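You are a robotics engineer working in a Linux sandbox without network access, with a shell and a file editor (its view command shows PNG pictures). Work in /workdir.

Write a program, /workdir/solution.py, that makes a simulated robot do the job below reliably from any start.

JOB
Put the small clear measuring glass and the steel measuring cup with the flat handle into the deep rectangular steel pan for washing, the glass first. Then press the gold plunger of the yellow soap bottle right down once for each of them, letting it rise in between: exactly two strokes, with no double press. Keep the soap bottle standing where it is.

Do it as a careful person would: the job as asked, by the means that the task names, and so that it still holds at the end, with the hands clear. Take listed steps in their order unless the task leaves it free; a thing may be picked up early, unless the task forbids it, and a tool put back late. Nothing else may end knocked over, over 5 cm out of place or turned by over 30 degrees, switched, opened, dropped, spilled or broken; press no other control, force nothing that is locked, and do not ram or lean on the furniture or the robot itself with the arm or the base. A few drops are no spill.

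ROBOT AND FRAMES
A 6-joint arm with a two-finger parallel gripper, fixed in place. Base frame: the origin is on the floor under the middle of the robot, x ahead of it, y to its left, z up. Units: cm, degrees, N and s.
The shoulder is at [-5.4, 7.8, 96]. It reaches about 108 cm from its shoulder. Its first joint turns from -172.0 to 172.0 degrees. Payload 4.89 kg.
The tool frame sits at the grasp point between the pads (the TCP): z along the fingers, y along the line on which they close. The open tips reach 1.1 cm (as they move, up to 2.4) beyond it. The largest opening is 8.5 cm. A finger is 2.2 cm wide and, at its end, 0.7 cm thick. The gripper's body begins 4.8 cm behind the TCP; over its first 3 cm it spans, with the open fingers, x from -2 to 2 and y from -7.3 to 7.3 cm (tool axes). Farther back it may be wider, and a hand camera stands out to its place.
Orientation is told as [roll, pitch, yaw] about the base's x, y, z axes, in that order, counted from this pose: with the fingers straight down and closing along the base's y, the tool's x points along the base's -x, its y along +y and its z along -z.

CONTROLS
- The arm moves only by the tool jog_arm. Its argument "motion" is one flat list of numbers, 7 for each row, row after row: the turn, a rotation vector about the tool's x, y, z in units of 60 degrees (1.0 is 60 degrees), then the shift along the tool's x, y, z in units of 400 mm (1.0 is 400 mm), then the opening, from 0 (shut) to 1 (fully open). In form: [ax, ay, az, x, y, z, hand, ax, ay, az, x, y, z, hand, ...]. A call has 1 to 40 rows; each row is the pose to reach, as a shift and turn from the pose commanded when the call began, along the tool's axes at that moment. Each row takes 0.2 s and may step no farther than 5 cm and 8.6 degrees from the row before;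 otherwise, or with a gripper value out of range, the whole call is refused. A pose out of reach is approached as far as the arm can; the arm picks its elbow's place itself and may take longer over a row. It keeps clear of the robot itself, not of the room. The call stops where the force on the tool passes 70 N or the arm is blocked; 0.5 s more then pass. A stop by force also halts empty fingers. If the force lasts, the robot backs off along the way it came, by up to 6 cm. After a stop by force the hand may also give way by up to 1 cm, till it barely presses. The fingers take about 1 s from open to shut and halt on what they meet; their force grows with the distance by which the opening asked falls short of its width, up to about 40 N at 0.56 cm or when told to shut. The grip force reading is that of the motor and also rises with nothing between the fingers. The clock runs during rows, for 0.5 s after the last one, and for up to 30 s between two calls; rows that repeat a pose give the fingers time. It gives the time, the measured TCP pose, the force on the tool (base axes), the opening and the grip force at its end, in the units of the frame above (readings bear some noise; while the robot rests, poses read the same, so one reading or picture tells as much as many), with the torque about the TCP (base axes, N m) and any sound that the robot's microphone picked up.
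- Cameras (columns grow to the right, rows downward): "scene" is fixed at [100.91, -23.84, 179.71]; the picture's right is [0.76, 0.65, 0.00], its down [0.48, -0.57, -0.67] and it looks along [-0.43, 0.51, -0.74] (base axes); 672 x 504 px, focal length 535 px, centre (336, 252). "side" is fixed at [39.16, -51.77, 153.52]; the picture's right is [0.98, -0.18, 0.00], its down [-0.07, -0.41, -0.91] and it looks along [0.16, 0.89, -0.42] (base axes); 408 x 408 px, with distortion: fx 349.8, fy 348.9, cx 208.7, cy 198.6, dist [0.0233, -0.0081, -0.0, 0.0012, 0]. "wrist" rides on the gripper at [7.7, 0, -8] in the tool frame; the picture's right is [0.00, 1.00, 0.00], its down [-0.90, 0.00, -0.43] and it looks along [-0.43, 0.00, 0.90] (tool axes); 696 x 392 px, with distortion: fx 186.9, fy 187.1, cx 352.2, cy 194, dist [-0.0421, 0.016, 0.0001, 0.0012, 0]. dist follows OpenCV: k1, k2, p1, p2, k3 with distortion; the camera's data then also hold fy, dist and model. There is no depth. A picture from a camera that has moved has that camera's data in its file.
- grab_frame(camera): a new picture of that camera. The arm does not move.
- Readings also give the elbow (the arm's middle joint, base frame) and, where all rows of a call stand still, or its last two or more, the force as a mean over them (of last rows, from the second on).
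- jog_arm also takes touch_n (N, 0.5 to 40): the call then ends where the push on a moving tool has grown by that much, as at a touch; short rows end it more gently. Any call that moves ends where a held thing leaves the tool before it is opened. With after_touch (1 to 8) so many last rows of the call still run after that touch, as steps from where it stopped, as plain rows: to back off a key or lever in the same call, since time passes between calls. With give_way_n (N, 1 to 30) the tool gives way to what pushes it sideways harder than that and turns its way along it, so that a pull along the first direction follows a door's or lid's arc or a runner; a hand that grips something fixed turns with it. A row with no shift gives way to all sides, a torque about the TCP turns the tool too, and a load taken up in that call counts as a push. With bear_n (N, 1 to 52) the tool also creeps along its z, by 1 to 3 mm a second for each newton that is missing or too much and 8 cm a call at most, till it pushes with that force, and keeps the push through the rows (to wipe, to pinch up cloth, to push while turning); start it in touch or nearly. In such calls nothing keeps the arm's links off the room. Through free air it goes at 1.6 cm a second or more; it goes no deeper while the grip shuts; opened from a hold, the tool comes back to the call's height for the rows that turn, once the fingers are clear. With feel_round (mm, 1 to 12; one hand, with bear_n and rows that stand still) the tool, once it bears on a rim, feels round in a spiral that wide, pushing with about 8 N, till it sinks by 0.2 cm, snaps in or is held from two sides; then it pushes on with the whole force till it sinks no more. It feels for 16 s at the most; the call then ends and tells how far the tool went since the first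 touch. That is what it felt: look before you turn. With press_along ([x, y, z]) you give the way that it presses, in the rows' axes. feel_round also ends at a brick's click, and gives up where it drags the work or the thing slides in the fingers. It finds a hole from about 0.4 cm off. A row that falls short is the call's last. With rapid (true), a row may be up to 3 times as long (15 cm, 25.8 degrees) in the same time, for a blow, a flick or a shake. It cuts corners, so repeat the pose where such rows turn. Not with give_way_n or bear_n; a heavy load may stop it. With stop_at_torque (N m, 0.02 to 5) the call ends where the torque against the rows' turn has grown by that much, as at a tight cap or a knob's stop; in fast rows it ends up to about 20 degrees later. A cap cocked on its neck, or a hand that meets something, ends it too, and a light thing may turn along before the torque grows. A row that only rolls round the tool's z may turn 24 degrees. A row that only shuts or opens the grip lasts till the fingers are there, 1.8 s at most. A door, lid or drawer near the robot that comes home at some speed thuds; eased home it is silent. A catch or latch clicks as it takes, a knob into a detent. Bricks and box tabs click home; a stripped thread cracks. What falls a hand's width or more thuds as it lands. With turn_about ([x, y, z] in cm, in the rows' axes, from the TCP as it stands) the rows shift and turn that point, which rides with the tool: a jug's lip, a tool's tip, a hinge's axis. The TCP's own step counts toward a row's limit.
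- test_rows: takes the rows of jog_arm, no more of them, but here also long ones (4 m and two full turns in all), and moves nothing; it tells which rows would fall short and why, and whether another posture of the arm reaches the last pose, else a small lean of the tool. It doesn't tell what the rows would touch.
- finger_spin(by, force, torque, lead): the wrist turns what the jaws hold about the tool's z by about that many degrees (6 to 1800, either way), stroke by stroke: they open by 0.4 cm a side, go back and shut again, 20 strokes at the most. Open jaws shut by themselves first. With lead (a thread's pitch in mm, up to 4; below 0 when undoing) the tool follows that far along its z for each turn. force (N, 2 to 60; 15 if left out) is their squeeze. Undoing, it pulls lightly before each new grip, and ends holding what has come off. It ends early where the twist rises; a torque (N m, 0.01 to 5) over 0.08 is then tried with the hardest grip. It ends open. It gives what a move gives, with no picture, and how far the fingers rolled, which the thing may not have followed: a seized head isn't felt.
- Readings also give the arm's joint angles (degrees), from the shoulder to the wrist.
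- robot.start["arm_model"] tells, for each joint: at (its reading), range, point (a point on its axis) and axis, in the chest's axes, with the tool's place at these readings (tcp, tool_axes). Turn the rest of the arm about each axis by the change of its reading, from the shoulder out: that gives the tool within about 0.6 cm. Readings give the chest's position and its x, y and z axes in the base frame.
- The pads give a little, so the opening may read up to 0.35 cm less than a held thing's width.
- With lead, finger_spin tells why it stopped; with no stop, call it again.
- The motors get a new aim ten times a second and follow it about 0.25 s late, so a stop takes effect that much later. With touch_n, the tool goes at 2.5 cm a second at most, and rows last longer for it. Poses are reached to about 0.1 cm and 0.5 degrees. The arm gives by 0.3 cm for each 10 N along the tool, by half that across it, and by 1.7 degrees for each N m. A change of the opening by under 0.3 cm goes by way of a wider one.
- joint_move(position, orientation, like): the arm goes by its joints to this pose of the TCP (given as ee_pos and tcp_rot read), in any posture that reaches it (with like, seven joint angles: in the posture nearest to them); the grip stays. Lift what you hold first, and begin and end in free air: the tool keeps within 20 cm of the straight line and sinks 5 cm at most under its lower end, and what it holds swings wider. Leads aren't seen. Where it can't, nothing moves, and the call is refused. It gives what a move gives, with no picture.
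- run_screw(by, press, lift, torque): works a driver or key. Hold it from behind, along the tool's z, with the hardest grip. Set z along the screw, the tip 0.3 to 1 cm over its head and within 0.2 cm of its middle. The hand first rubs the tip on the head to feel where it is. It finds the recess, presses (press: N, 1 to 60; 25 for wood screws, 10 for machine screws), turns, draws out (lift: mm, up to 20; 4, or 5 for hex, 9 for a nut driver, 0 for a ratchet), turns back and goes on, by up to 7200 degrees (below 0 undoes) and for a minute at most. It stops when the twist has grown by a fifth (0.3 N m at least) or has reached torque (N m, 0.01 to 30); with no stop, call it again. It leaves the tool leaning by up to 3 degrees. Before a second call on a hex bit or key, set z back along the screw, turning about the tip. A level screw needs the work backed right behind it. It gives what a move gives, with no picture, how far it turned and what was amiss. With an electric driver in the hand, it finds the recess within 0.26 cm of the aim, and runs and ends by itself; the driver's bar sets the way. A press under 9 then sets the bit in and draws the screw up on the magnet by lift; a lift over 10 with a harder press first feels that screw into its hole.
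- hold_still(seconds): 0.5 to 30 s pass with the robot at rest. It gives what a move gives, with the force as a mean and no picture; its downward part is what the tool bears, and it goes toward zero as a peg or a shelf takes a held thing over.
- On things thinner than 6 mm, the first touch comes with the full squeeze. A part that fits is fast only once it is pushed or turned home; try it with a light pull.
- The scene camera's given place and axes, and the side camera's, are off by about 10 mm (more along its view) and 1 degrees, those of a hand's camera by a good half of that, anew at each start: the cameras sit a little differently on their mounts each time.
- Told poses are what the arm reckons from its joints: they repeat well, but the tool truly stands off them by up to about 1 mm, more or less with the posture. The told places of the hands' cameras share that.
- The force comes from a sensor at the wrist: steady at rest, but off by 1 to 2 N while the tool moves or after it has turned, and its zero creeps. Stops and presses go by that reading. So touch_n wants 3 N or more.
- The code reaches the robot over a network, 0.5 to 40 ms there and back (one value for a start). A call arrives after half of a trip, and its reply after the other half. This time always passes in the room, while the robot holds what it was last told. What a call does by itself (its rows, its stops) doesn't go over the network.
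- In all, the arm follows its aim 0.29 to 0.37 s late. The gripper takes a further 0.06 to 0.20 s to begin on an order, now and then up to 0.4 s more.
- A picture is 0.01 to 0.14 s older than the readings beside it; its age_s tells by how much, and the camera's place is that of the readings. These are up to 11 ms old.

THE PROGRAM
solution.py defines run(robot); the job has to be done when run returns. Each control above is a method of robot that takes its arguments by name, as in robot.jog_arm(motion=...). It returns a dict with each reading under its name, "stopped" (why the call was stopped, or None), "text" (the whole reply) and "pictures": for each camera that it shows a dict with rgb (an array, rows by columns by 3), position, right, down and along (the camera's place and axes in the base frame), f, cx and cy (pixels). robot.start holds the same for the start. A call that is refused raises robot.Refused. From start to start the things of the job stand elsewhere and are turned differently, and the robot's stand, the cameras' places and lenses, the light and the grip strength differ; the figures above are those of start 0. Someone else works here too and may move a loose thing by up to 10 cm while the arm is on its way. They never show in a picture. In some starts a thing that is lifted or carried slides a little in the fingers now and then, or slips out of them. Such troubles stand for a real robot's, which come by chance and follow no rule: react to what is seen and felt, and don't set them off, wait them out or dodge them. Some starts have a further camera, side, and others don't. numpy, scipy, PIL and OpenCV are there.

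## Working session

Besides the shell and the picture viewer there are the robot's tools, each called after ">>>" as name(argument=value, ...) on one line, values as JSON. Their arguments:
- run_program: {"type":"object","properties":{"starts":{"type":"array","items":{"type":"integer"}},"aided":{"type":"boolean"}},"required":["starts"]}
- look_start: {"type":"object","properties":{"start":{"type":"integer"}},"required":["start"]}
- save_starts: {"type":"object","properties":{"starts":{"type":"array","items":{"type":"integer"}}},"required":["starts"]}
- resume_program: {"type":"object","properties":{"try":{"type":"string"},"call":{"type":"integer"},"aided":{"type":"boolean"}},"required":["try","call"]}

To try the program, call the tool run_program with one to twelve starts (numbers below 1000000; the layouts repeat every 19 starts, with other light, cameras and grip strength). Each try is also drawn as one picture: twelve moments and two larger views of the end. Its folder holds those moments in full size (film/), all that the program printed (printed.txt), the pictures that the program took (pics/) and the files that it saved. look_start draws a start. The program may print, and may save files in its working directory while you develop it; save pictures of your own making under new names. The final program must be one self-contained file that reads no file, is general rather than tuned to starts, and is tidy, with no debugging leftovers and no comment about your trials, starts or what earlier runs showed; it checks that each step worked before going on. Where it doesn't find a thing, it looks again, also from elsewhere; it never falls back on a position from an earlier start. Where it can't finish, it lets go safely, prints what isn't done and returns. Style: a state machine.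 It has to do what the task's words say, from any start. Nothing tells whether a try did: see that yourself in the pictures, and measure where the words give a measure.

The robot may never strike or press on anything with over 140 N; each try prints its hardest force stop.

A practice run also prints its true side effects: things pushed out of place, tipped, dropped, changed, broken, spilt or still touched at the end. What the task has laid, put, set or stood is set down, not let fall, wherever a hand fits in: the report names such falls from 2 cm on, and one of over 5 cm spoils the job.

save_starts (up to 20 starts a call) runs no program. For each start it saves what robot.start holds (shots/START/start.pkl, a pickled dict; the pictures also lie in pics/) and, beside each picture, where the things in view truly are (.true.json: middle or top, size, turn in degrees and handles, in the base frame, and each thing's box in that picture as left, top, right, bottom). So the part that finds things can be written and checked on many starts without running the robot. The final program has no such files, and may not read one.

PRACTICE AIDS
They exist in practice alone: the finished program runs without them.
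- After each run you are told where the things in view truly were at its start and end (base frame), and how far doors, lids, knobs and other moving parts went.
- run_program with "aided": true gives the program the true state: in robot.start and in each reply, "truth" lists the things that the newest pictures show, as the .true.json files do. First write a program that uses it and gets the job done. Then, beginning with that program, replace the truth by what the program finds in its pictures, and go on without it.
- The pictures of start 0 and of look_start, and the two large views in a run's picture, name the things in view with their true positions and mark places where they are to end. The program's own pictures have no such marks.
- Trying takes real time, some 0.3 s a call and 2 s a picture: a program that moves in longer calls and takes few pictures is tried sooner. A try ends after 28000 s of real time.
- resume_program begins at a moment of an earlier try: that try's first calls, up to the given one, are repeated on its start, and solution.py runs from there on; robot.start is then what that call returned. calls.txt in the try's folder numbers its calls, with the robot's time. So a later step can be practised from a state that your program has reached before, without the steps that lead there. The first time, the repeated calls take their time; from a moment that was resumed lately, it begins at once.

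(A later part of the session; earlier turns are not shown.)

>>> run_program(starts=[3,7,9,14,15,18], aided=true)

```text
start 3: the program ran to its end; ended at 284 s after 124 calls; force stops 0; side effects: none; picture: runs/015_start3/film.png
truly, at the start (base frame, cm): measuring glass middle [99.2, 8.2, 98.2], turned -110.0 degrees; steel pan middle [53.9, 46.8, 99.0], turned -45.0 degrees; measuring cup middle [78.9, 27.1, 96.6], turned -4.0 degrees; soap pump middle [64.8, 43.4, 110.8], slid to -0.0 (shut 0.0, open 1.2)
truly, at the end (base frame, cm): measuring glass middle [50.6, 54.8, 98.6], turned -98.0 degrees; steel pan middle [53.9, 46.8, 99.0], turned -45.0 degrees; measuring cup middle [54.5, 42.1, 97.0], turned -66.0 degrees; soap pump middle [64.7, 43.4, 110.8], slid to -0.0 (shut 0.0, open 1.2); soap bottle middle [65.5, 43.6, 101.3], turned -45.0 degrees
truly, parts that move: soap pump slides from 0 (shut) to 12 (open) mm: -0 at the start, -0 to 12 on the way, -0 at the end; front right hob knob turns from 0 (shut) to 240 (open) degrees: 0 at the start, 0 to 0 on the way, 0 at the end; front left hob knob turns from 0 (shut) to 240 (open) degrees: 0 at the start, 0 to 0 on the way, 0 at the end; kitchen scale tare button slides from 0 (shut) to 2 (open) mm: -0 at the start, -0 to -0 on the way, -0 at the end
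sab glass way; sab cup way; su fi ap gr ca re fi ap gr ca lo ch ne fi ap to fi ap gr ca re fi ap gr ca lo ch ne ai pr pr wi re | Setback in carry: the glass has slipped out Setback in carry: the cup has slipped out Done.

start 7: the program ran to its end; ended at 685 s after 236 calls; force stops 0; side effects: none; picture: runs/015_start7/film.png
truly, at the start (base frame, cm): measuring glass middle [78.8, 12.3, 98.2], turned 94.0 degrees; steel pan middle [68.4, 47.6, 99.0], turned -45.0 degrees; measuring cup middle [89.7, 29.4, 96.6], turned 45.0 degrees; soap pump middle [79.3, 44.2, 110.8], slid to -0.0 (shut 0.0, open 1.2)
truly, at the end (base frame, cm): measuring glass middle [64.1, 54.1, 98.6], turned 105.0 degrees; steel pan middle [68.4, 47.6, 99.0], turned -45.0 degrees; measuring cup middle [21.4, 14.7, 2.6], turned -92.0 degrees; soap pump middle [79.3, 44.2, 110.8], slid to -0.0 (shut 0.0, open 1.2); ramekin middle [59.9, 77.3, 96.3], turned -45.0 degrees; kitchen scale tare button middle [33.8, 95.4, 95.9], slid to -0.0 (shut 0.0, open 0.2); pinch bowl middle [77.6, 89.5, 96.8], turned -45.0 degrees
truly, parts that move: soap pump slides from 0 (shut) to 12 (open) mm: -0 at the start, -0 to -0 on the way, -0 at the end; front right hob knob turns from 0 (shut) to 240 (open) degrees: 0 at the start, 0 to 0 on the way, 0 at the end; front left hob knob turns from 0 (shut) to 240 (open) degrees: 0 at the start, 0 to 0 on the way, 0 at the end; rear left hob knob turns from 0 (shut) to 240 (open) degrees: 0 at the start, 0 to 0 on the way, 0 at the end; kitchen scale tare button slides from 0 (shut) to 2 (open) mm: -0 at the start, -0 to -0 on the way, -0 at the end; utensil drawer slides from 0 (shut) to 340 (open) mm: 0 at the start,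 0 to 0 on the way, 0 at the end
sab glass rim; sab cup rim; su fi ap gr ca re fi ap gr ca lo ch ne fi ap to fi ap gr ca re fi su fi su fi su fi su gi wi re | Setback in carry: the glass has slipped out Setback in carry: the cup has slipped out Not done: the cup is not in the pan; 0 of the 2 so

start 9: the program ran to its end; ended at 526 s after 198 calls; force stops 0; side effects: none; picture: runs/015_start9/film.png
truly, at the start (base frame, cm): measuring glass middle [90.9, 16.5, 98.2], turned -38.0 degrees; steel pan middle [60.3, 55.6, 99.0], turned -45.0 degrees; measuring cup middle [77.5, 32.9, 96.6], turned -66.0 degrees; soap pump middle [71.2, 52.2, 110.8], slid to -0.0 (shut 0.0, open 1.2)
truly, at the end (base frame, cm): measuring glass middle [58.9, 61.9, 96.7], turned -156.0 degrees; steel pan middle [60.3, 55.6, 99.0], turned -45.0 degrees; measuring cup middle [53.5, 52.3, 97.1], turned 139.0 degrees; soap pump middle [71.2, 52.2, 110.8], slid to -0.0 (shut 0.0, open 1.2); soap bottle middle [72.0, 52.5, 101.3], turned -45.0 degrees
truly, parts that move: soap pump slides from 0 (shut) to 12 (open) mm: -0 at the start, -0 to 12 on the way, -0 at the end; front right hob knob turns from 0 (shut) to 240 (open) degrees: 0 at the start, 0 to 0 on the way, 0 at the end; front left hob knob turns from 0 (shut) to 240 (open) degrees: 0 at the start, 0 to 0 on the way, 0 at the end; kitchen scale tare button slides from 0 (shut) to 2 (open) mm: -0 at the start, -0 to -0 on the way, -0 at the end; rear left hob knob turns from 0 (shut) to 240 (open) degrees: 0 at the start, 0 to 0 on the way, 0 at the end; rear right hob knob turns from 0 (shut) to 240 (open) degrees: 0 at the start, 0 to 0 on the way, 0 at the end
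sab glass way; su fi ap fi ap gr ca re fi su fi ap gr ca lo ch ne fi ap to fi ap gr re fi ap gr ca re fi ap gr re fi ap gr re fi ap gr re fi ap gr ca lo ch ne ai pr pr wi re | Setback in grip: stopped in row 6: the force on th Setback in grip: stopped in row 6: the force on th Setback in grip: stopped in row 6: the force on th Done.

start 14: the program ran to its end; ended at 713 s after 232 calls; force stops 0; side effects: none; picture: runs/015_start14/film.png
truly, at the start (base frame, cm): measuring glass middle [84.4, 5.3, 98.2], turned 111.0 degrees; steel pan middle [65.2, 43.7, 99.0], turned -45.0 degrees; measuring cup middle [86.6, 25.5, 96.6], turned 45.0 degrees; soap pump middle [76.1, 40.3, 110.8], slid to -0.0 (shut 0.0, open 1.2)
truly, at the end (base frame, cm): measuring glass middle [62.8, 54.2, 96.8], turned -168.0 degrees; steel pan middle [65.2, 43.7, 99.0], turned -45.0 degrees; measuring cup middle [73.1, 0.1, 2.6], turned -172.0 degrees; soap pump middle [76.1, 40.3, 110.8], slid to -0.0 (shut 0.0, open 1.2); ramekin middle [56.7, 73.4, 96.3], turned -45.0 degrees; pinch bowl middle [74.0, 86.0, 96.8], turned -45.0 degrees; soap bottle middle [76.8, 40.5, 101.3], turned -45.0 degrees
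truly, parts that move: soap pump slides from 0 (shut) to 12 (open) mm: -0 at the start, -0 to -0 on the way, -0 at the end; front right hob knob turns from 0 (shut) to 240 (open) degrees: 0 at the start, 0 to 0 on the way, 0 at the end; front left hob knob turns from 0 (shut) to 240 (open) degrees: 0 at the start, 0 to 0 on the way, 0 at the end; rear left hob knob turns from 0 (shut) to 240 (open) degrees: 0 at the start, 0 to 0 on the way, 0 at the end; kitchen scale tare button slides from 0 (shut) to 2 (open) mm: -0 at the start, -0 to -0 on the way, -0 at the end; utensil drawer slides from 0 (shut) to 340 (open) mm: 0 at the start, 0 to 0 on the way, 0 at the end
sab glass rim; sab cup rim; su fi ap gr ca re fi ap gr ca lo ch ne fi ap to fi ap gr ca re fi su fi su fi su fi su gi wi re | Setback in carry: the glass has slipped out Setback in carry: the cup has slipped out Not done: the cup is not in the pan; 0 of the 2 so

start 15: the program ran to its end; ended at 286 s after 127 calls; force stops 0; side effects: none; picture: runs/015_start15/film.png
truly, at the start (base frame, cm): measuring glass middle [80.0, 26.6, 98.2], turned -4.0 degrees; steel pan middle [53.0, 55.9, 99.0], turned -45.0 degrees; measuring cup middle [83.3, 43.5, 96.6], turned 142.0 degrees; soap pump middle [63.9, 52.4, 110.8], slid to -0.0 (shut 0.0, open 1.2)
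truly, at the end (base frame, cm): measuring glass middle [49.9, 63.3, 98.6], turned 26.0 degrees; steel pan middle [53.0, 55.9, 99.0], turned -45.0 degrees; measuring cup middle [54.0, 51.1, 97.0], turned -60.0 degrees; soap pump middle [63.9, 52.4, 110.8], slid to -0.0 (shut 0.0, open 1.2); soap bottle middle [64.7, 52.7, 101.3], turned -45.0 degrees
truly, parts that move: soap pump slides from 0 (shut) to 12 (open) mm: -0 at the start, -0 to 12 on the way, -0 at the end; kitchen scale tare button slides from 0 (shut) to 2 (open) mm: -0 at the start, -0 to -0 on the way, -0 at the end; front right hob knob turns from 0 (shut) to 240 (open) degrees: 0 at the start, 0 to 0 on the way, 0 at the end; front left hob knob turns from 0 (shut) to 240 (open) degrees: 0 at the start, 0 to 0 on the way, 0 at the end; rear left hob knob turns from 0 (shut) to 240 (open) degrees: 0 at the start, 0 to 0 on the way, 0 at the end; utensil drawer slides from 0 (shut) to 340 (open) mm: 0 at the start, 0 to 0 on the way, 0 at the end; rear right hob knob turns from 0 (shut) to 240 (open) degrees: 0 at the start, 0 to 0 on the way, 0 at the end
sab glass way; sab cup way; su fi ap gr ca re fi ap gr ca lo ch ne fi ap to fi ap gr ca re fi ap gr ca lo ch ne ai pr pr wi re | Setback in carry: the glass has slipped out Setback in carry: the cup has slipped out Done.

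start 18: the program ran to its end; ended at 310 s after 131 calls; force stops 0; side effects: none; picture: runs/015_start18/film.png
truly, at the start (base frame, cm): measuring glass middle [79.8, 4.0, 98.2], turned 71.0 degrees; steel pan middle [55.2, 46.6, 99.0], turned -45.0 degrees; measuring cup middle [66.9, 23.2, 96.6], turned -134.0 degrees; soap pump middle [66.1, 43.2, 110.8], slid to -0.0 (shut 0.0, open 1.2)
truly, at the end (base frame, cm): measuring glass middle [52.1, 54.1, 98.6], turned 174.0 degrees; steel pan middle [55.2, 46.6, 99.0], turned -45.0 degrees; measuring cup middle [50.3, 47.7, 97.0], turned 132.0 degrees; soap pump middle [66.1, 43.2, 110.8], slid to -0.0 (shut 0.0, open 1.2); soap bottle middle [66.9, 43.4, 101.3], turned -45.0 degrees; front right hob knob middle [96.0, 35.0, 95.6], turned to 0.0 degrees (shut 0.0, open 240.0)
truly, parts that move: soap pump slides from 0 (shut) to 12 (open) mm: -0 at the start, -0 to 12 on the way, -0 at the end; front right hob knob turns from 0 (shut) to 240 (open) degrees: 0 at the start, 0 to 0 on the way, 0 at the end; front left hob knob turns from 0 (shut) to 240 (open) degrees: 0 at the start, 0 to 0 on the way, 0 at the end; utensil drawer slides from 0 (shut) to 340 (open) mm: 0 at the start, 0 to 0 on the way, 0 at the end; rear left hob knob turns from 0 (shut) to 240 (open) degrees: 0 at the start, 0 to 0 on the way, 0 at the end
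sab glass rim; sab cup rim; su fi ap gr ca re fi ap gr ca lo ch ne fi ap to fi ap gr ca re fi ap gr ca lo ch ne ai pr pr wi re | Setback in carry: the glass has slipped out Setback in carry: the cup has slipped out Done.
```

```bash
cd /workdir && sed -n '/^tow/,/^aim/p' runs/015_start9/out.txt | grep -v 'support\|^recover' | sed 's/  */ /g' | cut -c1-135 | head -70; grep -h -B3 'left the tool' runs/015_*/out.txt | grep -v 'support\|^--' | cut -c1-110
```

```text
tow 221.2 [ 74.3 38.8 114.8 130.3 -8.4] gap 8.5 pic 34
find 246.7 [ 82.2 32.9 105.4 260. 0.2] gap 8.5 pic 35
 truth cup [75.73 36.87 94. ] -> [82.04 33.68 94. ] d 7.1 yaw -80.0 tilt 0
 search 2 cup upright [81.99 33.67] y280 s0.68 err 0.05 |
approach 253.8 [ 79.8 32.5 114.8 189.8 -8. ] gap 8.5 pic 37
 scored 3 cup upright [82.04 33.65] y280 s0.63 err 0.04
grip 264.3 [ 82. 33.7 103.3 70.2 0.3] gap 8.5 pic 38
 stop 274.9 [76.62, 35.27, 109.96] [1.6, -1.2, -2.0] 0.0 stopped in row 10: the held thing left the tool; the commanded pose is 
Setback in carry: stopped in row 10: the held thing left the tool; the commanded pose is now the measured one
find 280.3 [ 75.8 34.7 117.3 70.6 0.2] gap 8.47 pic 39
 truth cup [82.04 33.68 94. ] -> [82.49 36.59 94. ] d 2.9 yaw -110.0 tilt 0
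 search 2 cup upright [82.54 36.65] y250 s0.67 err 0.08 |
approach 290.8 [ 76.2 33. 114.8 259.9 -7.7] gap 8.47 pic 41
 scored 3 cup upright [82.52 36.61] y250 s0.62 err 0.04
grip 297.2 [ 82.5 36.7 103.3 209.8 -0.2] gap 8.47 pic 42
carry 305.4 [ 82.5 36.6 98.3 209.8 -0.2] gap 7.88 pic 43
 stop 307.7 [79.97, 35.74, 110.34] [0.2, -0.7, -0.3] 0.0 stopped in row 9: the held thing left the tool; the commanded pose is 
Setback in carry: stopped in row 9: the held thing left the tool; the commanded pose is now the measured one
find 313.1 [ 76. 33.8 117.3 201.1 0. ] gap 8.5 pic 43
 truth cup [82.49 36.59 94. ] -> [89.22 35.13 90.1 ] d 7.9 yaw -52.0 tilt 79
 search 2 cup upright [90.61 35.6 ] y315 s0.33 err 1.47 |
 search 2 cup lying l [89.78 34.96] y38 s0.32 err 0.59 |
 search 2 cup lying r [89.82 34.84] y38 s0.36 err 0.67 |
 search 2 cup upturne [90.87 36.07] y69 s0.28 err 1.90 |
approach 320.2 [ 76.4 38.7 114.3 140.5 -16. ] gap 8.5 pic 45
 search 1 cup lying r [89.39 34.95] y35 s0.45 err 0.25 |
 scored 3 cup lying r [89.68 34.9 ] y39 s0.33 err 0.52
grip 331.6 [ 88.4 33.7 103.4 37.8 16.1] gap 8.5 pic 46
 stop 335.8 [89.67, 34.85, 96.94] [-0.1, -0.2, 1.5] 8.5 stopped in row 6: the force on the tool changed by as much as was aske 
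Setback in grip: stopped in row 6: the force on the tool changed by as much as was asked; the commanded pose now lies on the row's line
find 339.8 [ 88.1 33.6 103.7 37.8 16.1] gap 8.5 pic 46
 search 2 cup upright [90.72 35.96] y295 s0.43 err 1.71 |
 search 2 cup lying l [89.5 35.35] y36 s0.41 err 0.36 |
 search 2 cup lying r [89.51 35.31] y36 s0.43 err 0.34 |
 search 2 cup upturne [91.21 35.7 ] y316 s0.36 err 2.07 |
approach 354.2 [ 87.4 28.3 113.5 249.9 -24. ] gap 8.5 pic 48
 search 1 cup lying r [89.28 34.75] y34 s0.36 err 0.38 |
 scored 3 cup lying r [89.46 35.33] y36 s0.37 err 0.31
grip 370.3 [ 88.1 34.2 103.4 35.9 16.1] gap 8.5 pic 49
 stop 374.5 [89.45, 35.34, 96.97] [0.1, -0.1, 1.2] 8.5 stopped in row 6: the force on the tool changed by as much as was aske 
Setback in grip: stopped in row 6: the force on the tool changed by as much as was asked; the commanded pose now lies on the row's line
find 378.5 [ 87.9 34.2 103.7 35.9 16.1] gap 8.5 pic 49
 truth cup [89.22 35.13 90.1 ] -> [89.32 35.23 90.1 ] d 0.1 yaw -52.0 tilt 79
 search 2 cup upright [90.18 35.46] y304 s0.39 err 0.88 |
 search 2 cup lying l [89.24 34.94] y40 s0.35 err 0.30 |
 search 2 cup lying r [89.2 34.99] y38 s0.38 err 0.27 |
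 search 2 cup upturne [90.28 35.84] y327 s0.29 err 1.14 |
approach 392.9 [ 87.2 28.8 113.5 249.8 -23.9] gap 8.5 pic 51
 scored 3 cup lying r [89.3 34.96] y38 s0.33 err 0.27
grip 408.9 [ 87.7 33.8 103.4 37.8 15.8] gap 8.5 pic 52
 stop 412.8 [89.29, 35.01, 96.88] [0.0, -0.4, 0.5] 8.5 stopped in row 6: the force on the tool changed by as much as was aske 
Setback in grip: stopped in row 6: the force on the tool changed by as much as was asked; the commanded pose now lies on the row's line
find 416.8 [ 87.7 33.8 103.6 37.8 16.2] gap 8.5 pic 52
 search 2 cup upright [90.4 35.96] y298 s0.40 err 1.30 |
 search 2 cup lying l [89.35 34.78] y34 s0.37 err 0.44 |
 search 2 cup lying r [89.46 34.82] y37 s0.37 err 0.43 |
 search 2 cup upturne [90.65 35.97] y317 s0.30 err 1.52 |
approach 430.2 [ 85.6 31.9 114.4 220. -16. ] gap 8.5 pic 54
 scored 3 cup lying r [89.58 34.96] y37 s0.36 err 0.38
grip 435.7 [ 88.1 33.6 103.4 227.2 -15.9] gap 8.5 pic 55
carry 444.1 [ 89.6 35. 98.6 226.6 -16.2] gap 7.46 pic 56
 truth cup [89.32 35.23 90.1 ] -> [ 57.13 49.82 104.8 ] d 38.3 yaw 142.0 tilt 78
lower 455.8 [ 57.1 50.4 110.8 49.8 -16.2] gap 7.38 pic 57
 stop 462.3 [57.2, 50.3, 97.21] [-0.6, 0.1, 0.8] 7.38 stopped in row 6: the force on the tool changed by as much as was aske 
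check 466.6 [ 58.4 51.8 104. 49.8 -16.3] gap 8.47 pic 57
 truth cup [ 57.13 49.82 104.8 ] -> [56.78 49.45 91. ] d 13.8 yaw 139.0 tilt 85
 search 2 cup lying r [56.48 49.5 ] y227 s0.57 err 0.30 |
next_step 481.8 [ 57.1 50.4 115.4 310. 0.1] gap 8.5 pic 59
aim 481.8 [ 57.1 50.4 115.4 310. 0.1] gap 8.5 pic 59
   scored 3 cup upright [82.04 33.65] y280 s0.63 err 0.04
grip 264.3 [ 82.   33.7 103.3  70.2   0.3] gap 8.5 pic 38
    stop 274.9 [76.62, 35.27, 109.96] [1.6, -1.2, -2.0] 0.0 stopped in row 10: the held thing left the tool; t
Setback in carry: stopped in row 10: the held thing left the tool; the commanded pose is now the measured one
grip 297.2 [ 82.5  36.7 103.3 209.8  -0.2] gap 8.47 pic 42
carry 305.4 [ 82.5  36.6  98.3 209.8  -0.2] gap 7.88 pic 43
    stop 307.7 [79.97, 35.74, 110.34] [0.2, -0.7, -0.3] 0.0 stopped in row 9: the held thing left the tool; th
Setback in carry: stopped in row 9: the held thing left the tool; the commanded pose is now the measured one
```

```bash
cd /workdir && awk '$2>262 && $2<310' runs/015_start9/calls.txt | tr '\n' ';'; ls runs/015_start9/film; awk '$2>243 && $2<257' runs/014_start7/calls.txt | tr '\n' ';'; grep -l 'left the tool' runs/00[1-9]*/printed.txt runs/00*/out.txt 2>/dev/null; grep -h 'left the tool' runs/00[1-9]*/printed.txt | cut -c1-150 | head; cat dev/hold.py | head -20
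```

```text
95 263.0 s jog_arm;96 264.3 s jog_arm;97 264.4 s grab_frame;98 268.4 s jog_arm;99 268.4 s grab_frame;100 271.2 s jog_arm;101 272.5 s jog_arm;102 274.9 s jog_arm;103 278.6 s jog_arm;104 280.3 s jog_arm;105 285.5 s jog_arm;106 285.5 s grab_frame;107 290.8 s jog_arm;108 290.9 s grab_frame;109 297.2 s jog_arm;110 297.2 s grab_frame;111 301.3 s jog_arm;112 301.3 s grab_frame;113 304.1 s jog_arm;114 305.4 s jog_arm;115 307.7 s jog_arm;00_0s.png
01_22s.png
02_58s.png
03_80s.png
04_104s.png
05_134s.png
06_203s.png
07_244s.png
08_313s.png
09_370s.png
10_465s.png
11_526s.png
85 244.7 s jog_arm;86 244.7 s grab_frame;87 248.7 s jog_arm;88 248.7 s grab_frame;89 251.4 s jog_arm;90 252.7 s jog_arm;91 255.8 s jog_arm;runs/005_start21/out.txt
runs/005_start25/out.txt
import sys,pickle,numpy as np
for d in sys.argv[1:]:
    L=pickle.load(open(d+'/log.pkl','rb')); o=[]
    for tag,r,rd in L:
        if tag[-1] in '5678' or tag=='lost':
            for t in r['truth']:
                if tag[:-1] in t['name'] or (tag=='lost' and 'measuring' in t['name']): o.append(f"{tag}: dz {t['foot_top_z'][0]-rd['ee_pos'][2]:.1f} tilt {t['tilt']} gap {rd['finger_gap']}")
    print(d[5:],' | '.join(o))
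```

```bash
cd /workdir && ls && ls src dev runs | head -100 && cat dev/mk.sh && wc -l src/*
```

```text
dev
pics
runs
shots
solution.py
src
start0
dev:
base.py
brief.sh
cam.py
data.py
fallback1.py
hold.py
kin.py
m1.py
mk.sh
plan_all.py
show.py
t1.py
t10.py
t11.py
t12.py
t13.py
t14.py
t15.py
t16.py
t17.py
t18.py
t19.py
t2.py
t20.py
t21.py
t3.py
t4.py
t5.py
t6.py
t7.py
t8.py
t9.py
tune.py
v.py
vis.py

runs:
002_start0
003_start6
004_start0
004_start3
004_start7
005_start20
005_start21
005_start22
005_start23
005_start24
005_start25
005_start26
005_start27
005_start28
005_start29
006_start0
006_start21
006_start25
007_start0
007_start21
007_start33
008_start11
008_start12
009_start13
009_start14
009_start15
009_start16
009_start17
009_start18
009_start21
009_start25
010_start1
010_start15
010_start2
010_start4
011_start38
011_start41
011_start43
011_start44
012_start38
012_start45
012_start46
012_start47
012_start48
012_start57
012_start76
012_start95
013_start0
013_start1
013_start12
013_start16
013_start3
013_start5
013_start8
013_start9
014_start10
014_start13
014_start17
014_start2
014_start3
014_start7
015_start14
cd /workdir; cat src/a_head.py src/b_arm.py src/c_plan.py src/d_outline.py src/e_sight.py src/f_job.py > dev/vis.py
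if [ "$1" = dev ]; then cat dev/vis.py src/x_log.py > solution.py; fi
if [ "$1" = final ]; then cp dev/vis.py solution.py; fi
python3 -c "import sys; sys.path.insert(0,'dev'); import vis"
  164 src/a_head.py
  144 src/b_arm.py
  240 src/c_plan.py
  137 src/d_outline.py
  271 src/e_sight.py
  358 src/f_job.py
   95 src/x_aided.py
   60 src/x_log.py
   33 src/y_sab.py
   28 src/z_col.py
 1530 total
```

```bash
cd /workdir && cat src/a_head.py src/b_arm.py src/c_plan.py
```

```text
"""Put the measuring glass, then the measuring cup, into the steel pan and pump the soap twice.

Lengths are in cm, angles in degrees, forces in N, places in the base frame.
A hand pose is [x, y, z, heading, lean]: the fingers close along a level line, the wrist
camera sits on the side named by the heading, and the fingers lean toward that side.
"""
from contextlib import suppress
from copy import copy
from dataclasses import dataclass, replace

import cv2
import numpy as np
from scipy.spatial.transform import Rotation

# Shapes of the work, with heights counted from each thing's foot.
COUNTER = 94.0
PAN_HALF, PAN_CORNER, PAN_HEIGHT, PAN_FLOOR = np.array([16.25, 13.25]), 3.3, 10.0, 0.4
PAN_FLANGE, PAN_FOOT_INSET = 1.4, 2.4
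GLASS_FOOT, GLASS_RIM, GLASS_HEIGHT, LABEL_HEIGHT = 1.8, 2.85, 8.3, 5.7
CUP_FOOT, CUP_RIM, CUP_HEIGHT = 3.4, 3.95, 5.2
HANDLE_END, HANDLE_HALF = 12.6, 1.05
WIDTH = {"glass": 2 * GLASS_RIM, "cup": 2 * CUP_RIM}
BOTTLE_RADIUS, NOZZLE_REACH = 2.5, 5.0
PLUNGER_RADIUS, PLUNGER_HEIGHT, STROKE = 1.22, 17.1, 1.2

# The hand.
FULL_GAP, SHUT_TIP = 8.5, 2.4
CAMERA_PLACE = np.array([7.7, 0.0, -7.92])
CAMERA_AXES = np.array([[0.0, 1.0, 0.0], [-0.903, 0.0, -0.43], [-0.43, 0.0, 0.903]])
FINGERS_DOWN = np.diag([-1.0, 1.0, -1.0])
UP = np.array([0.0, 0.0, 1.0])
CLEAR_HEIGHT = COUNTER + 20.0
SPOT_STEP = 1.2


class Trouble(Exception):
    """A step cannot be carried out as planned."""


@dataclass(frozen=True)
class Thing:
    """A thing's place: the spot it covers, its turn, and the way it rests there.

    With arrays for at and yaw it stands for many guesses at once.
    """
    kind: str
    at: np.ndarray
    yaw: float = 0.0
    rest: str = "upright"
    score: float = 0.0

    @property
    def lying(self):
        return self.rest.startswith("lying")

    @property
    def looks(self):
        """The name of the outline that it shows."""
        return f"{self.rest.split()[0]} cup" if self.kind == "cup" and self.rest != "upright" else self.kind

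    def frame(self):
        """Axes (as columns) and origin of the thing's own frame, which sits in its foot."""
        turn, origin = RESTS[self.kind][self.rest]
        yaw = spin(self.yaw)
        return yaw @ turn, self.at + yaw @ origin

    def to_base(self, points):
        axes, origin = self.frame()
        return points @ axes.T + origin

    def to_own(self, points):
        axes, origin = self.frame()
        return (points - origin) @ axes


def on_side(foot, rim, height, roll):
    """Own frame of a tapered vessel that lies with its mouth toward x, rolled about its axis."""
    taper = np.arctan2(rim - foot, height)
    turn = Rotation.from_euler("zy", [np.radians(roll), np.pi / 2 - taper]).as_matrix()
    return turn, np.array([-height / 2, 0.0, foot])


UPRIGHT = (np.eye(3), np.zeros(3))
RESTS = {
    "pads": {"upright": UPRIGHT},
    "pan": {"upright": UPRIGHT},
    "bottle": {"upright": UPRIGHT},
    "glass": {"upright": UPRIGHT, "lying": on_side(GLASS_FOOT, GLASS_RIM, GLASS_HEIGHT, 0)},
    "cup": {"upright": UPRIGHT,
            "lying left": on_side(CUP_FOOT, CUP_RIM, CUP_HEIGHT, 76),
            "lying right": on_side(CUP_FOOT, CUP_RIM, CUP_HEIGHT, -76),
            "upturned": (np.diag([1.0, -1.0, -1.0]), CUP_HEIGHT * UP)},
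}


def level(angle):
    """Level unit vectors at these angles."""
    angle = np.radians(angle)
    return np.stack([np.cos(angle), np.sin(angle), np.zeros_like(angle)], -1)


def spin(angle):
    """Rotation matrices about the vertical."""
    ahead = level(np.asarray(angle, float))
    return np.stack([ahead, np.cross(UP, ahead), np.broadcast_to(UP, ahead.shape)], -1)


def bearing(vector):
    return np.degrees(np.arctan2(vector[..., 1], vector[..., 0]))


def wrap(angle):
    return (angle + 180.0) % 360.0 - 180.0


def length(vector):
    return np.sqrt(np.einsum("...i,...i", vector, vector))


def grid(*axes):
    """All combinations of the values given, one to a row."""
    return np.stack(np.meshgrid(*axes, indexing="ij"), -1).reshape(-1, len(axes)).astype(float)


def carried(thing, start, end, turn):
    """The thing, moved along with a point that goes from start to end and turns about the vertical."""
    return replace(thing, at=end + spin(turn) @ (thing.at - start), yaw=thing.yaw + turn)


def hand_axes(pose):
    """The tool's axes, as matrix columns, for one or many hand poses."""
    ahead = level(pose[..., 3])
    lean = np.radians(pose[..., 4:5])
    x = np.cos(lean) * ahead + np.sin(lean) * UP
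    z = np.sin(lean) * ahead - np.cos(lean) * UP
    return np.stack([x, np.cross(z, x), z], -1)


def finger_tip(gap):
    """How far the finger tips reach beyond the grasp point."""
    return SHUT_TIP - 1.3 * (gap / FULL_GAP) ** 2


def shifted(pose, shift):
    moved = np.array(pose, float)
    moved[..., :3] += shift
    return moved


def backed(pose, distance):
    """The pose drawn back along the fingers."""
    return shifted(pose, -distance * hand_axes(pose)[..., 2])


def line(start, end):
    """Poses along a straight move, close enough together to be rows of a jog."""
    change = np.abs(end - start)
    steps = max(length(change[:3]) / 2.5, (change[3] + change[4]) / 5.0, 1.0)
    return np.linspace(start, end, int(np.ceil(steps)) + 1)


def polyline(*corners):
    legs = [line(a, b)[1:] for a, b in zip(corners, corners[1:]) if length(b - a) > 0.01]
    return np.vstack([corners[0]] + legs)


class Reach:
    """The arm's geometry in its elbow-up posture, taken from the robot's own model."""
    LEAST_ELBOW_BEND, MOST_ROLL, KEEP_OUT = 18.0, 168.0, 42.0

    def __init__(self, start):
        model = start["arm_model"]
        base, shoulder, _, elbow, wrist, knuckle, flange = np.array(model["point"])
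        across, along = np.array(model["axis"][1]), np.array(model["axis"][6])
        upper, fore = (length(np.cross(link, across)) for link in (elbow - shoulder, wrist - elbow))
        self.pivot = np.array(start["chest position"]) + base
        self.offset = (model["tcp"] - base) @ across
        self.knuckle = length(np.cross(flange - knuckle, along))
        self.hand = (model["tcp"] - knuckle) @ along
        bend = np.cos(np.radians(self.LEAST_ELBOW_BEND))
        self.span = np.sqrt(upper ** 2 + fore ** 2 + 2 * upper * fore * bend)

    def solve(self, poses):
        """First joint's angle, last joint's angle, and both ends of the wrist's cross link."""
        axes = hand_axes(poses)
        centre = poses[..., :3] - self.hand * axes[..., 2] - self.pivot
        sine = self.offset / np.maximum(length(centre[..., :2]), self.offset)
        swing = bearing(centre) - np.degrees(np.arcsin(sine))
        across = level(swing + 90.0)
        ahead = np.cross(axes[..., 2], across)
        ahead /= length(ahead)[..., None]
        roll = np.arctan2(np.sum(axes[..., 0] * across, -1), -np.sum(axes[..., 0] * ahead, -1))
        inner = self.pivot + centre - self.knuckle * ahead
        return swing, np.degrees(roll), inner, inner - self.offset * across

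    def slack(self, poses):
        """How much farther the arm could stretch."""
        return self.span - length(self.solve(poses)[3] - self.pivot)

    def allows(self, poses):
        return ((self.slack(poses) > 0) & (np.abs(self.solve(poses)[1]) < self.MOST_ROLL)
                & (length(poses[..., :2]) > self.KEEP_OUT))

    def unwound(self, poses):
        """The poses with headings between which the last joint turns without passing its stop."""
        poses = np.array(poses, float)
        swing = self.solve(poses)[0]
        poses[..., 3] = swing + (poses[..., 3] - swing) % 360.0
        return poses

    def within(self, poses):
        """The poses, moved toward the robot or away from it as far as it takes to reach them."""
        outward = level(bearing(poses[..., :3] - self.pivot))
        for _ in range(6):
            push = np.maximum(self.KEEP_OUT - length(poses[..., :2]), 0)
            pull = np.maximum(0.05 - self.slack(poses), 0)
            poses = shifted(poses, (push - pull)[..., None] * outward)
        return poses


class Arm:
    """Moves the hand along paths of hand poses and keeps the newest readings."""
    ROW_SHIFT, ROW_TURN, MOST_ROWS, MOST_POSES = 4.5, 8.0, 40, 30

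    def __init__(self, robot):
        self.robot = robot
        self.reading = robot.start
        self.reach = Reach(robot.start)
        self.opening = FULL_GAP

    @property
    def position(self):
        return np.array(self.reading["ee_pos"], float)

    @property
    def axes(self):
        turn = Rotation.from_euler("xyz", self.reading["tcp_rot"], degrees=True)
        return turn.as_matrix() @ FINGERS_DOWN

    @property
    def pose(self):
        heading = bearing(self.axes[:, 1]) + 90.0
        lean = np.degrees(np.arcsin(self.axes[2, 0]))
        return self.reach.unwound(np.r_[self.position, heading, lean])

    @property
    def gap(self):
        return self.reading["finger_gap"]

    def _jog(self, rows, **options):
        rows = self._in_steps(rows)[:self.MOST_ROWS] / np.repeat([60.0, 40.0], 3)
        rows = np.c_[rows, np.full(len(rows), self.opening / FULL_GAP)]
        self.reading = self.robot.jog_arm(motion=rows.ravel().tolist(), **options)
        return self.reading["stopped"]

    def _rows(self, path):
        """The turns and shifts that lead from the present pose to each pose of the path."""
        turns = Rotation.from_matrix(self.axes.T @ hand_axes(path))
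        return np.c_[turns.as_rotvec(degrees=True), (path[:, :3] - self.position) @ self.axes]

    def follow(self, path, **options):
        """Run along the path and settle. Gives the reason if the arm stopped early, else None."""
        for rest in (path, path[-1:]):
            while len(rest):
                rows = self._rows(rest)
                count = min(self.MOST_POSES, np.argmax(np.r_[length(rows[:, :3]), 180.0] > 150.0))
                rows, rest = rows[:count], rest[count:]
                stopped = self._jog(rows if len(rest) else np.vstack([rows, rows[-1], rows[-1]]), **options)
                if stopped:
                    return stopped
            turn, shift = length(self._rows(path[-1:]).reshape(2, 3))
            if shift < 0.5 and turn < 2.0:
                return None
            if shift > 3.0 or turn > 8.0:
                break
        raise Trouble("the hand fell short of its aim")

    def push_down(self, distance, rows=1, **options):
        """Move the hand's aim down by the distance, whether or not the hand can follow."""
        shifts = np.linspace(0.0, distance, rows + 1)[1:, None] * (-UP @ self.axes)
        return self._jog(np.c_[np.zeros((rows, 3)), shifts], **options)

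    def _in_steps(self, rows):
        """The rows, with more put in wherever a step would be too long."""
        steps, last = [], np.zeros(6)
        for row in rows:
            change = row - last
            parts = max(length(change[:3]) / self.ROW_TURN, length(change[3:]) / self.ROW_SHIFT)
            steps.extend(np.linspace(last, row, int(parts) + 2)[1:])
            last = row
        return np.array(steps)

    def move(self, pose, **options):
        """Go straight to the pose, as nearly as the arm's reach allows."""
        path = line(self.pose, self.reach.unwound(pose))[1:]
        return self.follow(self.reach.within(path), **options)

    def set_fingers(self, opening, rows=1):
        """Open or shut the fingers, spread over so many rows."""
        openings = np.linspace(self.gap, opening, rows + 1)[1:].clip(0, FULL_GAP) / FULL_GAP
        motion = np.c_[np.zeros((rows + 2, 6)), np.r_[openings, openings[-1], openings[-1]]]
        self.opening = opening
        self.reading = self.robot.jog_arm(motion=motion.ravel().tolist())

    def rest(self, seconds=0.5):
        """Stand still, and give the mean upward force on the tool."""
        self.reading = self.robot.hold_still(seconds=seconds)
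        return self.reading["ft_force"][2]


CAMERA_BALLS = np.array([(8.5, 0, -9.3, 2.6), (5.5, 0, -11.5, 1.5), (-4.8, 0, -8.5, 2.2), (-4.8, 0, -11, 2.2)])


def hand_balls(gap):
    """Balls [x, y, z, radius] in the tool frame that cover the hand at this opening."""
    tip = finger_tip(gap)
    balls = [(0, 0, z, 4.2) for z in (-10.5, -14, -18, -22, -26)]
    for side in (-1, 1):
        balls += [(x, side * (gap / 2 + 0.4), tip - z, 0.55)
                  for x in (-0.6, 0.6) for z in (0.5, 1.8, 3.1)]
        balls += [(0, side * (gap / 2 + 1.3), tip - 5.0, 1.6), (0, side * 1.8, -6.8, 2.0),
                  (0, side * (4.7 + gap / 10), -7.0, 1.8), (0, side * 4.5, -9.5, 1.8)]
    return np.vstack([CAMERA_BALLS, balls])


def load_balls(thing, grasp):
    """Balls in the tool frame that cover a thing held at this grasp."""
    if thing.kind == "glass":
        balls = np.array([(0, 0, 1.9, 2.2), (0, 0, 4.0, 2.5), (0, 0, 6.0, 3.0)])
    else:
        ring = level(np.arange(0.0, 360.0, 45.0))
        balls = np.vstack([np.c_[ring * (radius - 1.2) + z * UP, np.full(8, 1.3)]
                           for radius, z in ((CUP_FOOT, 1.3), (CUP_RIM, 4.2))]
                          + [(x, 0, CUP_HEIGHT, 1.0) for x in np.linspace(5, HANDLE_END - 1, 5)])
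    return np.c_[(thing.to_base(balls[:, :3]) - grasp[:3]) @ hand_axes(grasp), balls[:, 3]]


def beyond_rim(points):
    """Level distance of points, in the pan's own frame, outside its rim (below 0 within)."""
    corner = np.abs(points[..., :2]) - (PAN_HALF - PAN_CORNER)
    return length(np.maximum(corner, 0)) + np.minimum(corner.max(-1), 0) - PAN_CORNER


def in_pan(pan, thing):
    return beyond_rim(pan.to_own(thing.at)) < -PAN_FOOT_INSET


def distance_to(thing, points):
    """Distance from points to a thing's surface."""
    own = thing.to_own(points)
    x, y, z = np.moveaxis(own, -1, 0)

    def slab(outside, low, high):
        beyond = np.maximum(low - z, z - high)
        return (np.hypot(np.maximum(outside, 0), np.maximum(beyond, 0))
                + np.minimum(np.maximum(outside, beyond), 0))

    if thing.kind == "pan":
        out = beyond_rim(own)
        wall = np.interp(z, [0, PAN_HEIGHT], [PAN_FOOT_INSET, PAN_FLANGE])
        flange = np.abs(out + PAN_FLANGE / 2) - PAN_FLANGE / 2
        return np.minimum(slab(np.abs(out + wall), 0, PAN_HEIGHT),
                          slab(flange, PAN_HEIGHT - 0.5, PAN_HEIGHT))
    radial = np.hypot(x, y)
    if thing.kind == "bottle":
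        return np.minimum(slab(radial - BOTTLE_RADIUS, 0, PLUNGER_HEIGHT),
                          slab(radial - NOZZLE_REACH, PLUNGER_HEIGHT - 2, PLUNGER_HEIGHT))
    if thing.kind == "glass":
        return slab(radial - GLASS_RIM, 0, GLASS_HEIGHT)
    handle = np.hypot(x - x.clip(0, HANDLE_END - HANDLE_HALF), y) - HANDLE_HALF
    return np.minimum(slab(radial - CUP_RIM, 0, CUP_HEIGHT), slab(handle, CUP_HEIGHT - 0.5, CUP_HEIGHT))


class Planner:
    """Chooses hand poses and paths that the arm reaches and that keep clear of the things."""
    HEADINGS = np.arange(0.0, 360.0, 10.0)
    LEANS = (0.0, 8.0, -8.0, 16.0, -16.0, 24.0, -24.0, 32.0, 40.0, 48.0)
    AMPLE, LEAST = 2.5, 0.6
    STANDOFF, LIFT, TOW, CARRY_HEIGHT = 7.0, 2.0, 9.0, PAN_HEIGHT + 3.5
    # The point on a thing's axis that the fingers aim at, how far they go past it, by how much
    # the heading may differ from the thing's yaw, and the difference that costs 1 cm of room.
    GRIPS = {("glass", "upright"): (GLASS_HEIGHT - 0.6, 1.9, 91.0, np.inf),
             ("glass", "lying"): (5.0, 0.0, 31.0, 15.0),
             ("cup", "upright"): (CUP_HEIGHT - 0.5, 2.4, 51.0, 150.0),
             ("cup", "upturned"): (1.0, 1.9, 51.0, 150.0),
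             ("cup", "lying"): (2.4, 1.0, 11.0, 15.0)}

    def __init__(self, reach, things):
        self.reach, self.things = reach, things

    def clearance(self, poses, balls, without=None):
        """Least distance of the balls and the wrist from the known things, for each pose."""
        points = poses[..., None, :3] + balls[:, :3] @ np.swapaxes(hand_axes(poses), -1, -2)
        points = np.concatenate([points, np.stack(self.reach.solve(poses)[2:], -2)], -2)
        radii = np.r_[balls[:, 3], 6.0, 6.5]
        least = np.full(poses.shape[:-1], 50.0)
        for kind, thing in self.things.items():
            if kind != without:
                least = np.minimum(least, (distance_to(thing, points) - radii).min(-1))
        return least

    def room(self, stages, balls, without=None):
        """Clearance over several stages of many candidate moves; -inf where out of reach."""
        good = np.all([self.reach.allows(poses) for poses in stages], 0)
        room = np.full(len(good), -np.inf)
        room[good] = np.min([self.clearance(poses[good], balls, without) for poses in stages], 0)
        return room

    def ranked(self, room, cost):
        """Indices of the candidates with room enough, the best first."""
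        merit = np.minimum(room, self.AMPLE) - cost
        order = np.argsort(-merit)
        return order[room[order] > self.LEAST]

    def stretch_cost(self, poses):
        return np.abs(poses[:, 4]) / 40.0 + np.maximum(2.0 - self.reach.slack(poses), 0) / 4.0

    def around(self, point, heading=0.0):
        turns = grid(heading + self.HEADINGS, self.LEANS)
        return self.reach.unwound(np.c_[np.tile(point, (len(turns), 1)), turns])

    def viewpoint(self, point, distance, heading, gap):
        """A pose with the fingers aimed at the point from that far, at about that heading."""
        poses = backed(self.around(point), distance)
        cost = self.stretch_cost(poses) + np.abs(poses[:, 3] - heading) / 60.0
        best = self.ranked(self.room([poses], hand_balls(gap)) - 1.0, cost)
        if not len(best):
            raise Trouble("there is no place to look from")
        return poses[best[0]]

    def grasps(self, thing, now, failed):
        """Grasps across the thing's body, unlike those that failed; the best first."""
        height, depth, most_askew, easy_askew = self.GRIPS[thing.kind, thing.rest.split()[0]]
        poses = backed(self.around(thing.to_base(height * UP), thing.yaw), -depth)
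        askew = np.abs(wrap(2 * (poses[:, 3] - thing.yaw))) / 2
        poses, cost = poses[askew <= most_askew], askew[askew <= most_askew] / easy_askew
        lean = np.radians(poses[:, 4])
        lowest = finger_tip(WIDTH[thing.kind] - 1.0) * np.cos(lean) + 1.1 * np.abs(np.sin(lean))
        poses[:, 2] = np.maximum(poses[:, 2], thing.at[2] + 0.4 + lowest)
        stages = [backed(poses, back) for back in np.linspace(0, self.STANDOFF, 4)]
        stages += [shifted(poses, self.LIFT * UP), self.reach.within(shifted(poses, 6.0 * UP))]
        room = np.minimum(self.room(stages, hand_balls(FULL_GAP), thing.kind),
                          self.clearance(poses, CAMERA_BALLS))
        cost = cost + self.stretch_cost(poses) + np.abs(poses[:, 3] - now[3]) / 900.0
        for pose in failed:
            cost += 0.5 * (np.abs(poses[:, 3] - pose[3]) < 25.0)
        return poses[self.ranked(room, cost)]

    def berth(self, thing, grasp):
        """The hand pose at which to set the held thing on the pan's floor, and its room."""
        pan, bottle = self.things["pan"], self.things["bottle"]
        spots = grid(np.arange(-9, 9.1, 1.5), np.arange(-6, 6.1, 1.5), [PAN_FLOOR], self.HEADINGS)
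        feet, headings = pan.to_base(spots[:, :3]), spots[:, 3]
        tcp = feet + spin(headings - grasp[3]) @ (grasp[:3] - thing.at)
        poses = self.reach.unwound(np.c_[tcp, headings, np.full(len(tcp), grasp[4])])
        load = load_balls(thing, grasp)
        room = self.room([poses], load, thing.kind)
        keep = room > self.LEAST
        poses, spots, room = poses[keep], spots[keep], room[keep]
        hand = hand_balls(FULL_GAP)
        lowering = [shifted(poses, rise * UP) for rise in np.linspace(0, self.CARRY_HEIGHT, 5)]
        leaving = [backed(poses, back) for back in (3.5, self.STANDOFF)]
        room = np.minimum(self.room(lowering, np.vstack([hand, load]), thing.kind),
                          self.room(leaving, hand, thing.kind))
        cost = np.abs(poses[:, 3] - grasp[3]) / 400.0 + self.stretch_cost(lowering[-1])
        if thing.kind == "glass":
            corner = np.sign(pan.to_own(bottle.at)[:2]) * (-7.5, 4.5)
            cost += length(spots[:, :2] - corner) / 4.0
        else:
            cost -= np.minimum(room, 5.0) / 10.0
        best = self.ranked(room, cost)
        return (poses[best[0]], room[best[0]]) if len(best) else (None, -np.inf)

    def pick(self, thing, now, failed):
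        """The best grasp from which the thing can also be carried to the pan and set down, or None."""
        usable = []
        for grasp in self.grasps(thing, now, failed)[:12]:
            berth, room = self.berth(thing, grasp)
            if berth is None:
                continue
            balls = np.vstack([hand_balls(WIDTH[thing.kind]), load_balls(thing, grasp)])
            above = shifted(berth, self.CARRY_HEIGHT * UP)
            if self.route(shifted(grasp, self.LIFT * UP), above, balls, thing.kind) is None:
                continue
            usable.append((room, grasp))
            if room > self.AMPLE - 0.9:
                break
        return max(usable, key=lambda entry: entry[0])[1] if usable else None

    def towing(self, cup, now):
        """The pose with the shut fingers in the cup, and the way to the open counter beside the pan."""
        pan = self.things["pan"]
        beside = min(pan.to_base(np.outer([1, -1], [PAN_HALF[0] + 18.0, 0, 0])), key=lambda spot: abs(spot[1]))
        way = level(bearing(beside - cup.at))
        poses = backed(self.around(cup.at + 2.0 * UP), SHUT_TIP)
        stages = [poses, backed(poses, 3.5), backed(poses, self.STANDOFF), shifted(poses, self.TOW * way)]
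        cost = self.stretch_cost(poses) + np.abs(poses[:, 3] - now[3]) / 900.0 + np.abs(poses[:, 4]) / 20.0
        best = self.ranked(self.room(stages, hand_balls(0.0), "cup"), cost)
        if not len(best):
            raise Trouble("there is no clear way to the cup")
        return poses[best[0]], way

    def pressing(self, now):
        """The hand pose at which the shut fingers just touch the top of the plunger."""
        poses = backed(self.around(self.things["bottle"].to_base(PLUNGER_HEIGHT * UP)), SHUT_TIP)
        poses[:, 2] += 1.1 * np.abs(np.sin(np.radians(poses[:, 4])))
        stages = [shifted(poses, rise * UP) for rise in (-2.0, 4.0)]
        cost = self.stretch_cost(poses) + np.abs(poses[:, 3] - now[3]) / 600.0
        best = self.ranked(self.room(stages, hand_balls(0.0), "bottle"), cost)
        if not len(best):
            raise Trouble("the plunger is out of reach")
        return poses[best[0]]

    def paths(self, start, end):
        """Ways from start to end: straight, over or round; if low by the pan, also away from it first."""
        low = min(start[2], end[2]) < COUNTER + PAN_HEIGHT + 2.0
        paths = [] if low else [line(start, end)]
        aside = level(bearing(end - start) + 90.0)
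        outsets = [start]
        if low and "pan" in self.things:
            pan = self.things["pan"]
            own = pan.to_own(start[:3]) * (1, 1, 0)
            away = own - own.clip(-np.r_[PAN_HALF, 0], np.r_[PAN_HALF, 0])
            if 0 < length(away) < HANDLE_END + 3.0:
                outsets += [shifted(start, step * level(pan.yaw + bearing(away))) for step in (3.0, 5.0)]
        for outset in outsets:
            for height in max(start[2], end[2]) + np.array([0.0, 4.0, 9.0, 15.0, 22.0]):
                first, last = (shifted(pose, (height - pose[2]) * UP) for pose in (outset, end))
                for turned, detour in grid([0.5, 0.0, 1.0], [0, 6, -6, 12, -12]):
                    middle = shifted((first + last) / 2, detour * aside)
                    middle[3:] = first[3:] + turned * (last[3:] - first[3:])
                    paths.append(polyline(start, outset, first, middle, last, end))
        return sorted(paths, key=lambda path: length(np.diff(path, axis=0) * (1, 1, 3, 0.1, 0.1)).sum())

    def route(self, start, end, balls, without=None):
        """The lowest and shortest path that keeps its distance from the things, or None."""
        end = self.reach.unwound(end)
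        ends = self.clearance(np.array([start, end]), balls, without)
        least, roomiest = min(self.LEAST, ends.min() - 0.3), None
        for path in self.paths(start, end):
            path = np.vstack([self.reach.within(path[1:-1]), end])
            room = self.clearance(path, balls, without)
            away = length(path[:, None, :2] - [start[:2], end[:2]])
            if np.all(room > np.minimum(ends - 0.4 + away / 4.0, self.AMPLE).min(1)):
                return path
            if room.min() > least + 0.1:
                least, roomiest = room.min(), path
        return roomiest
```

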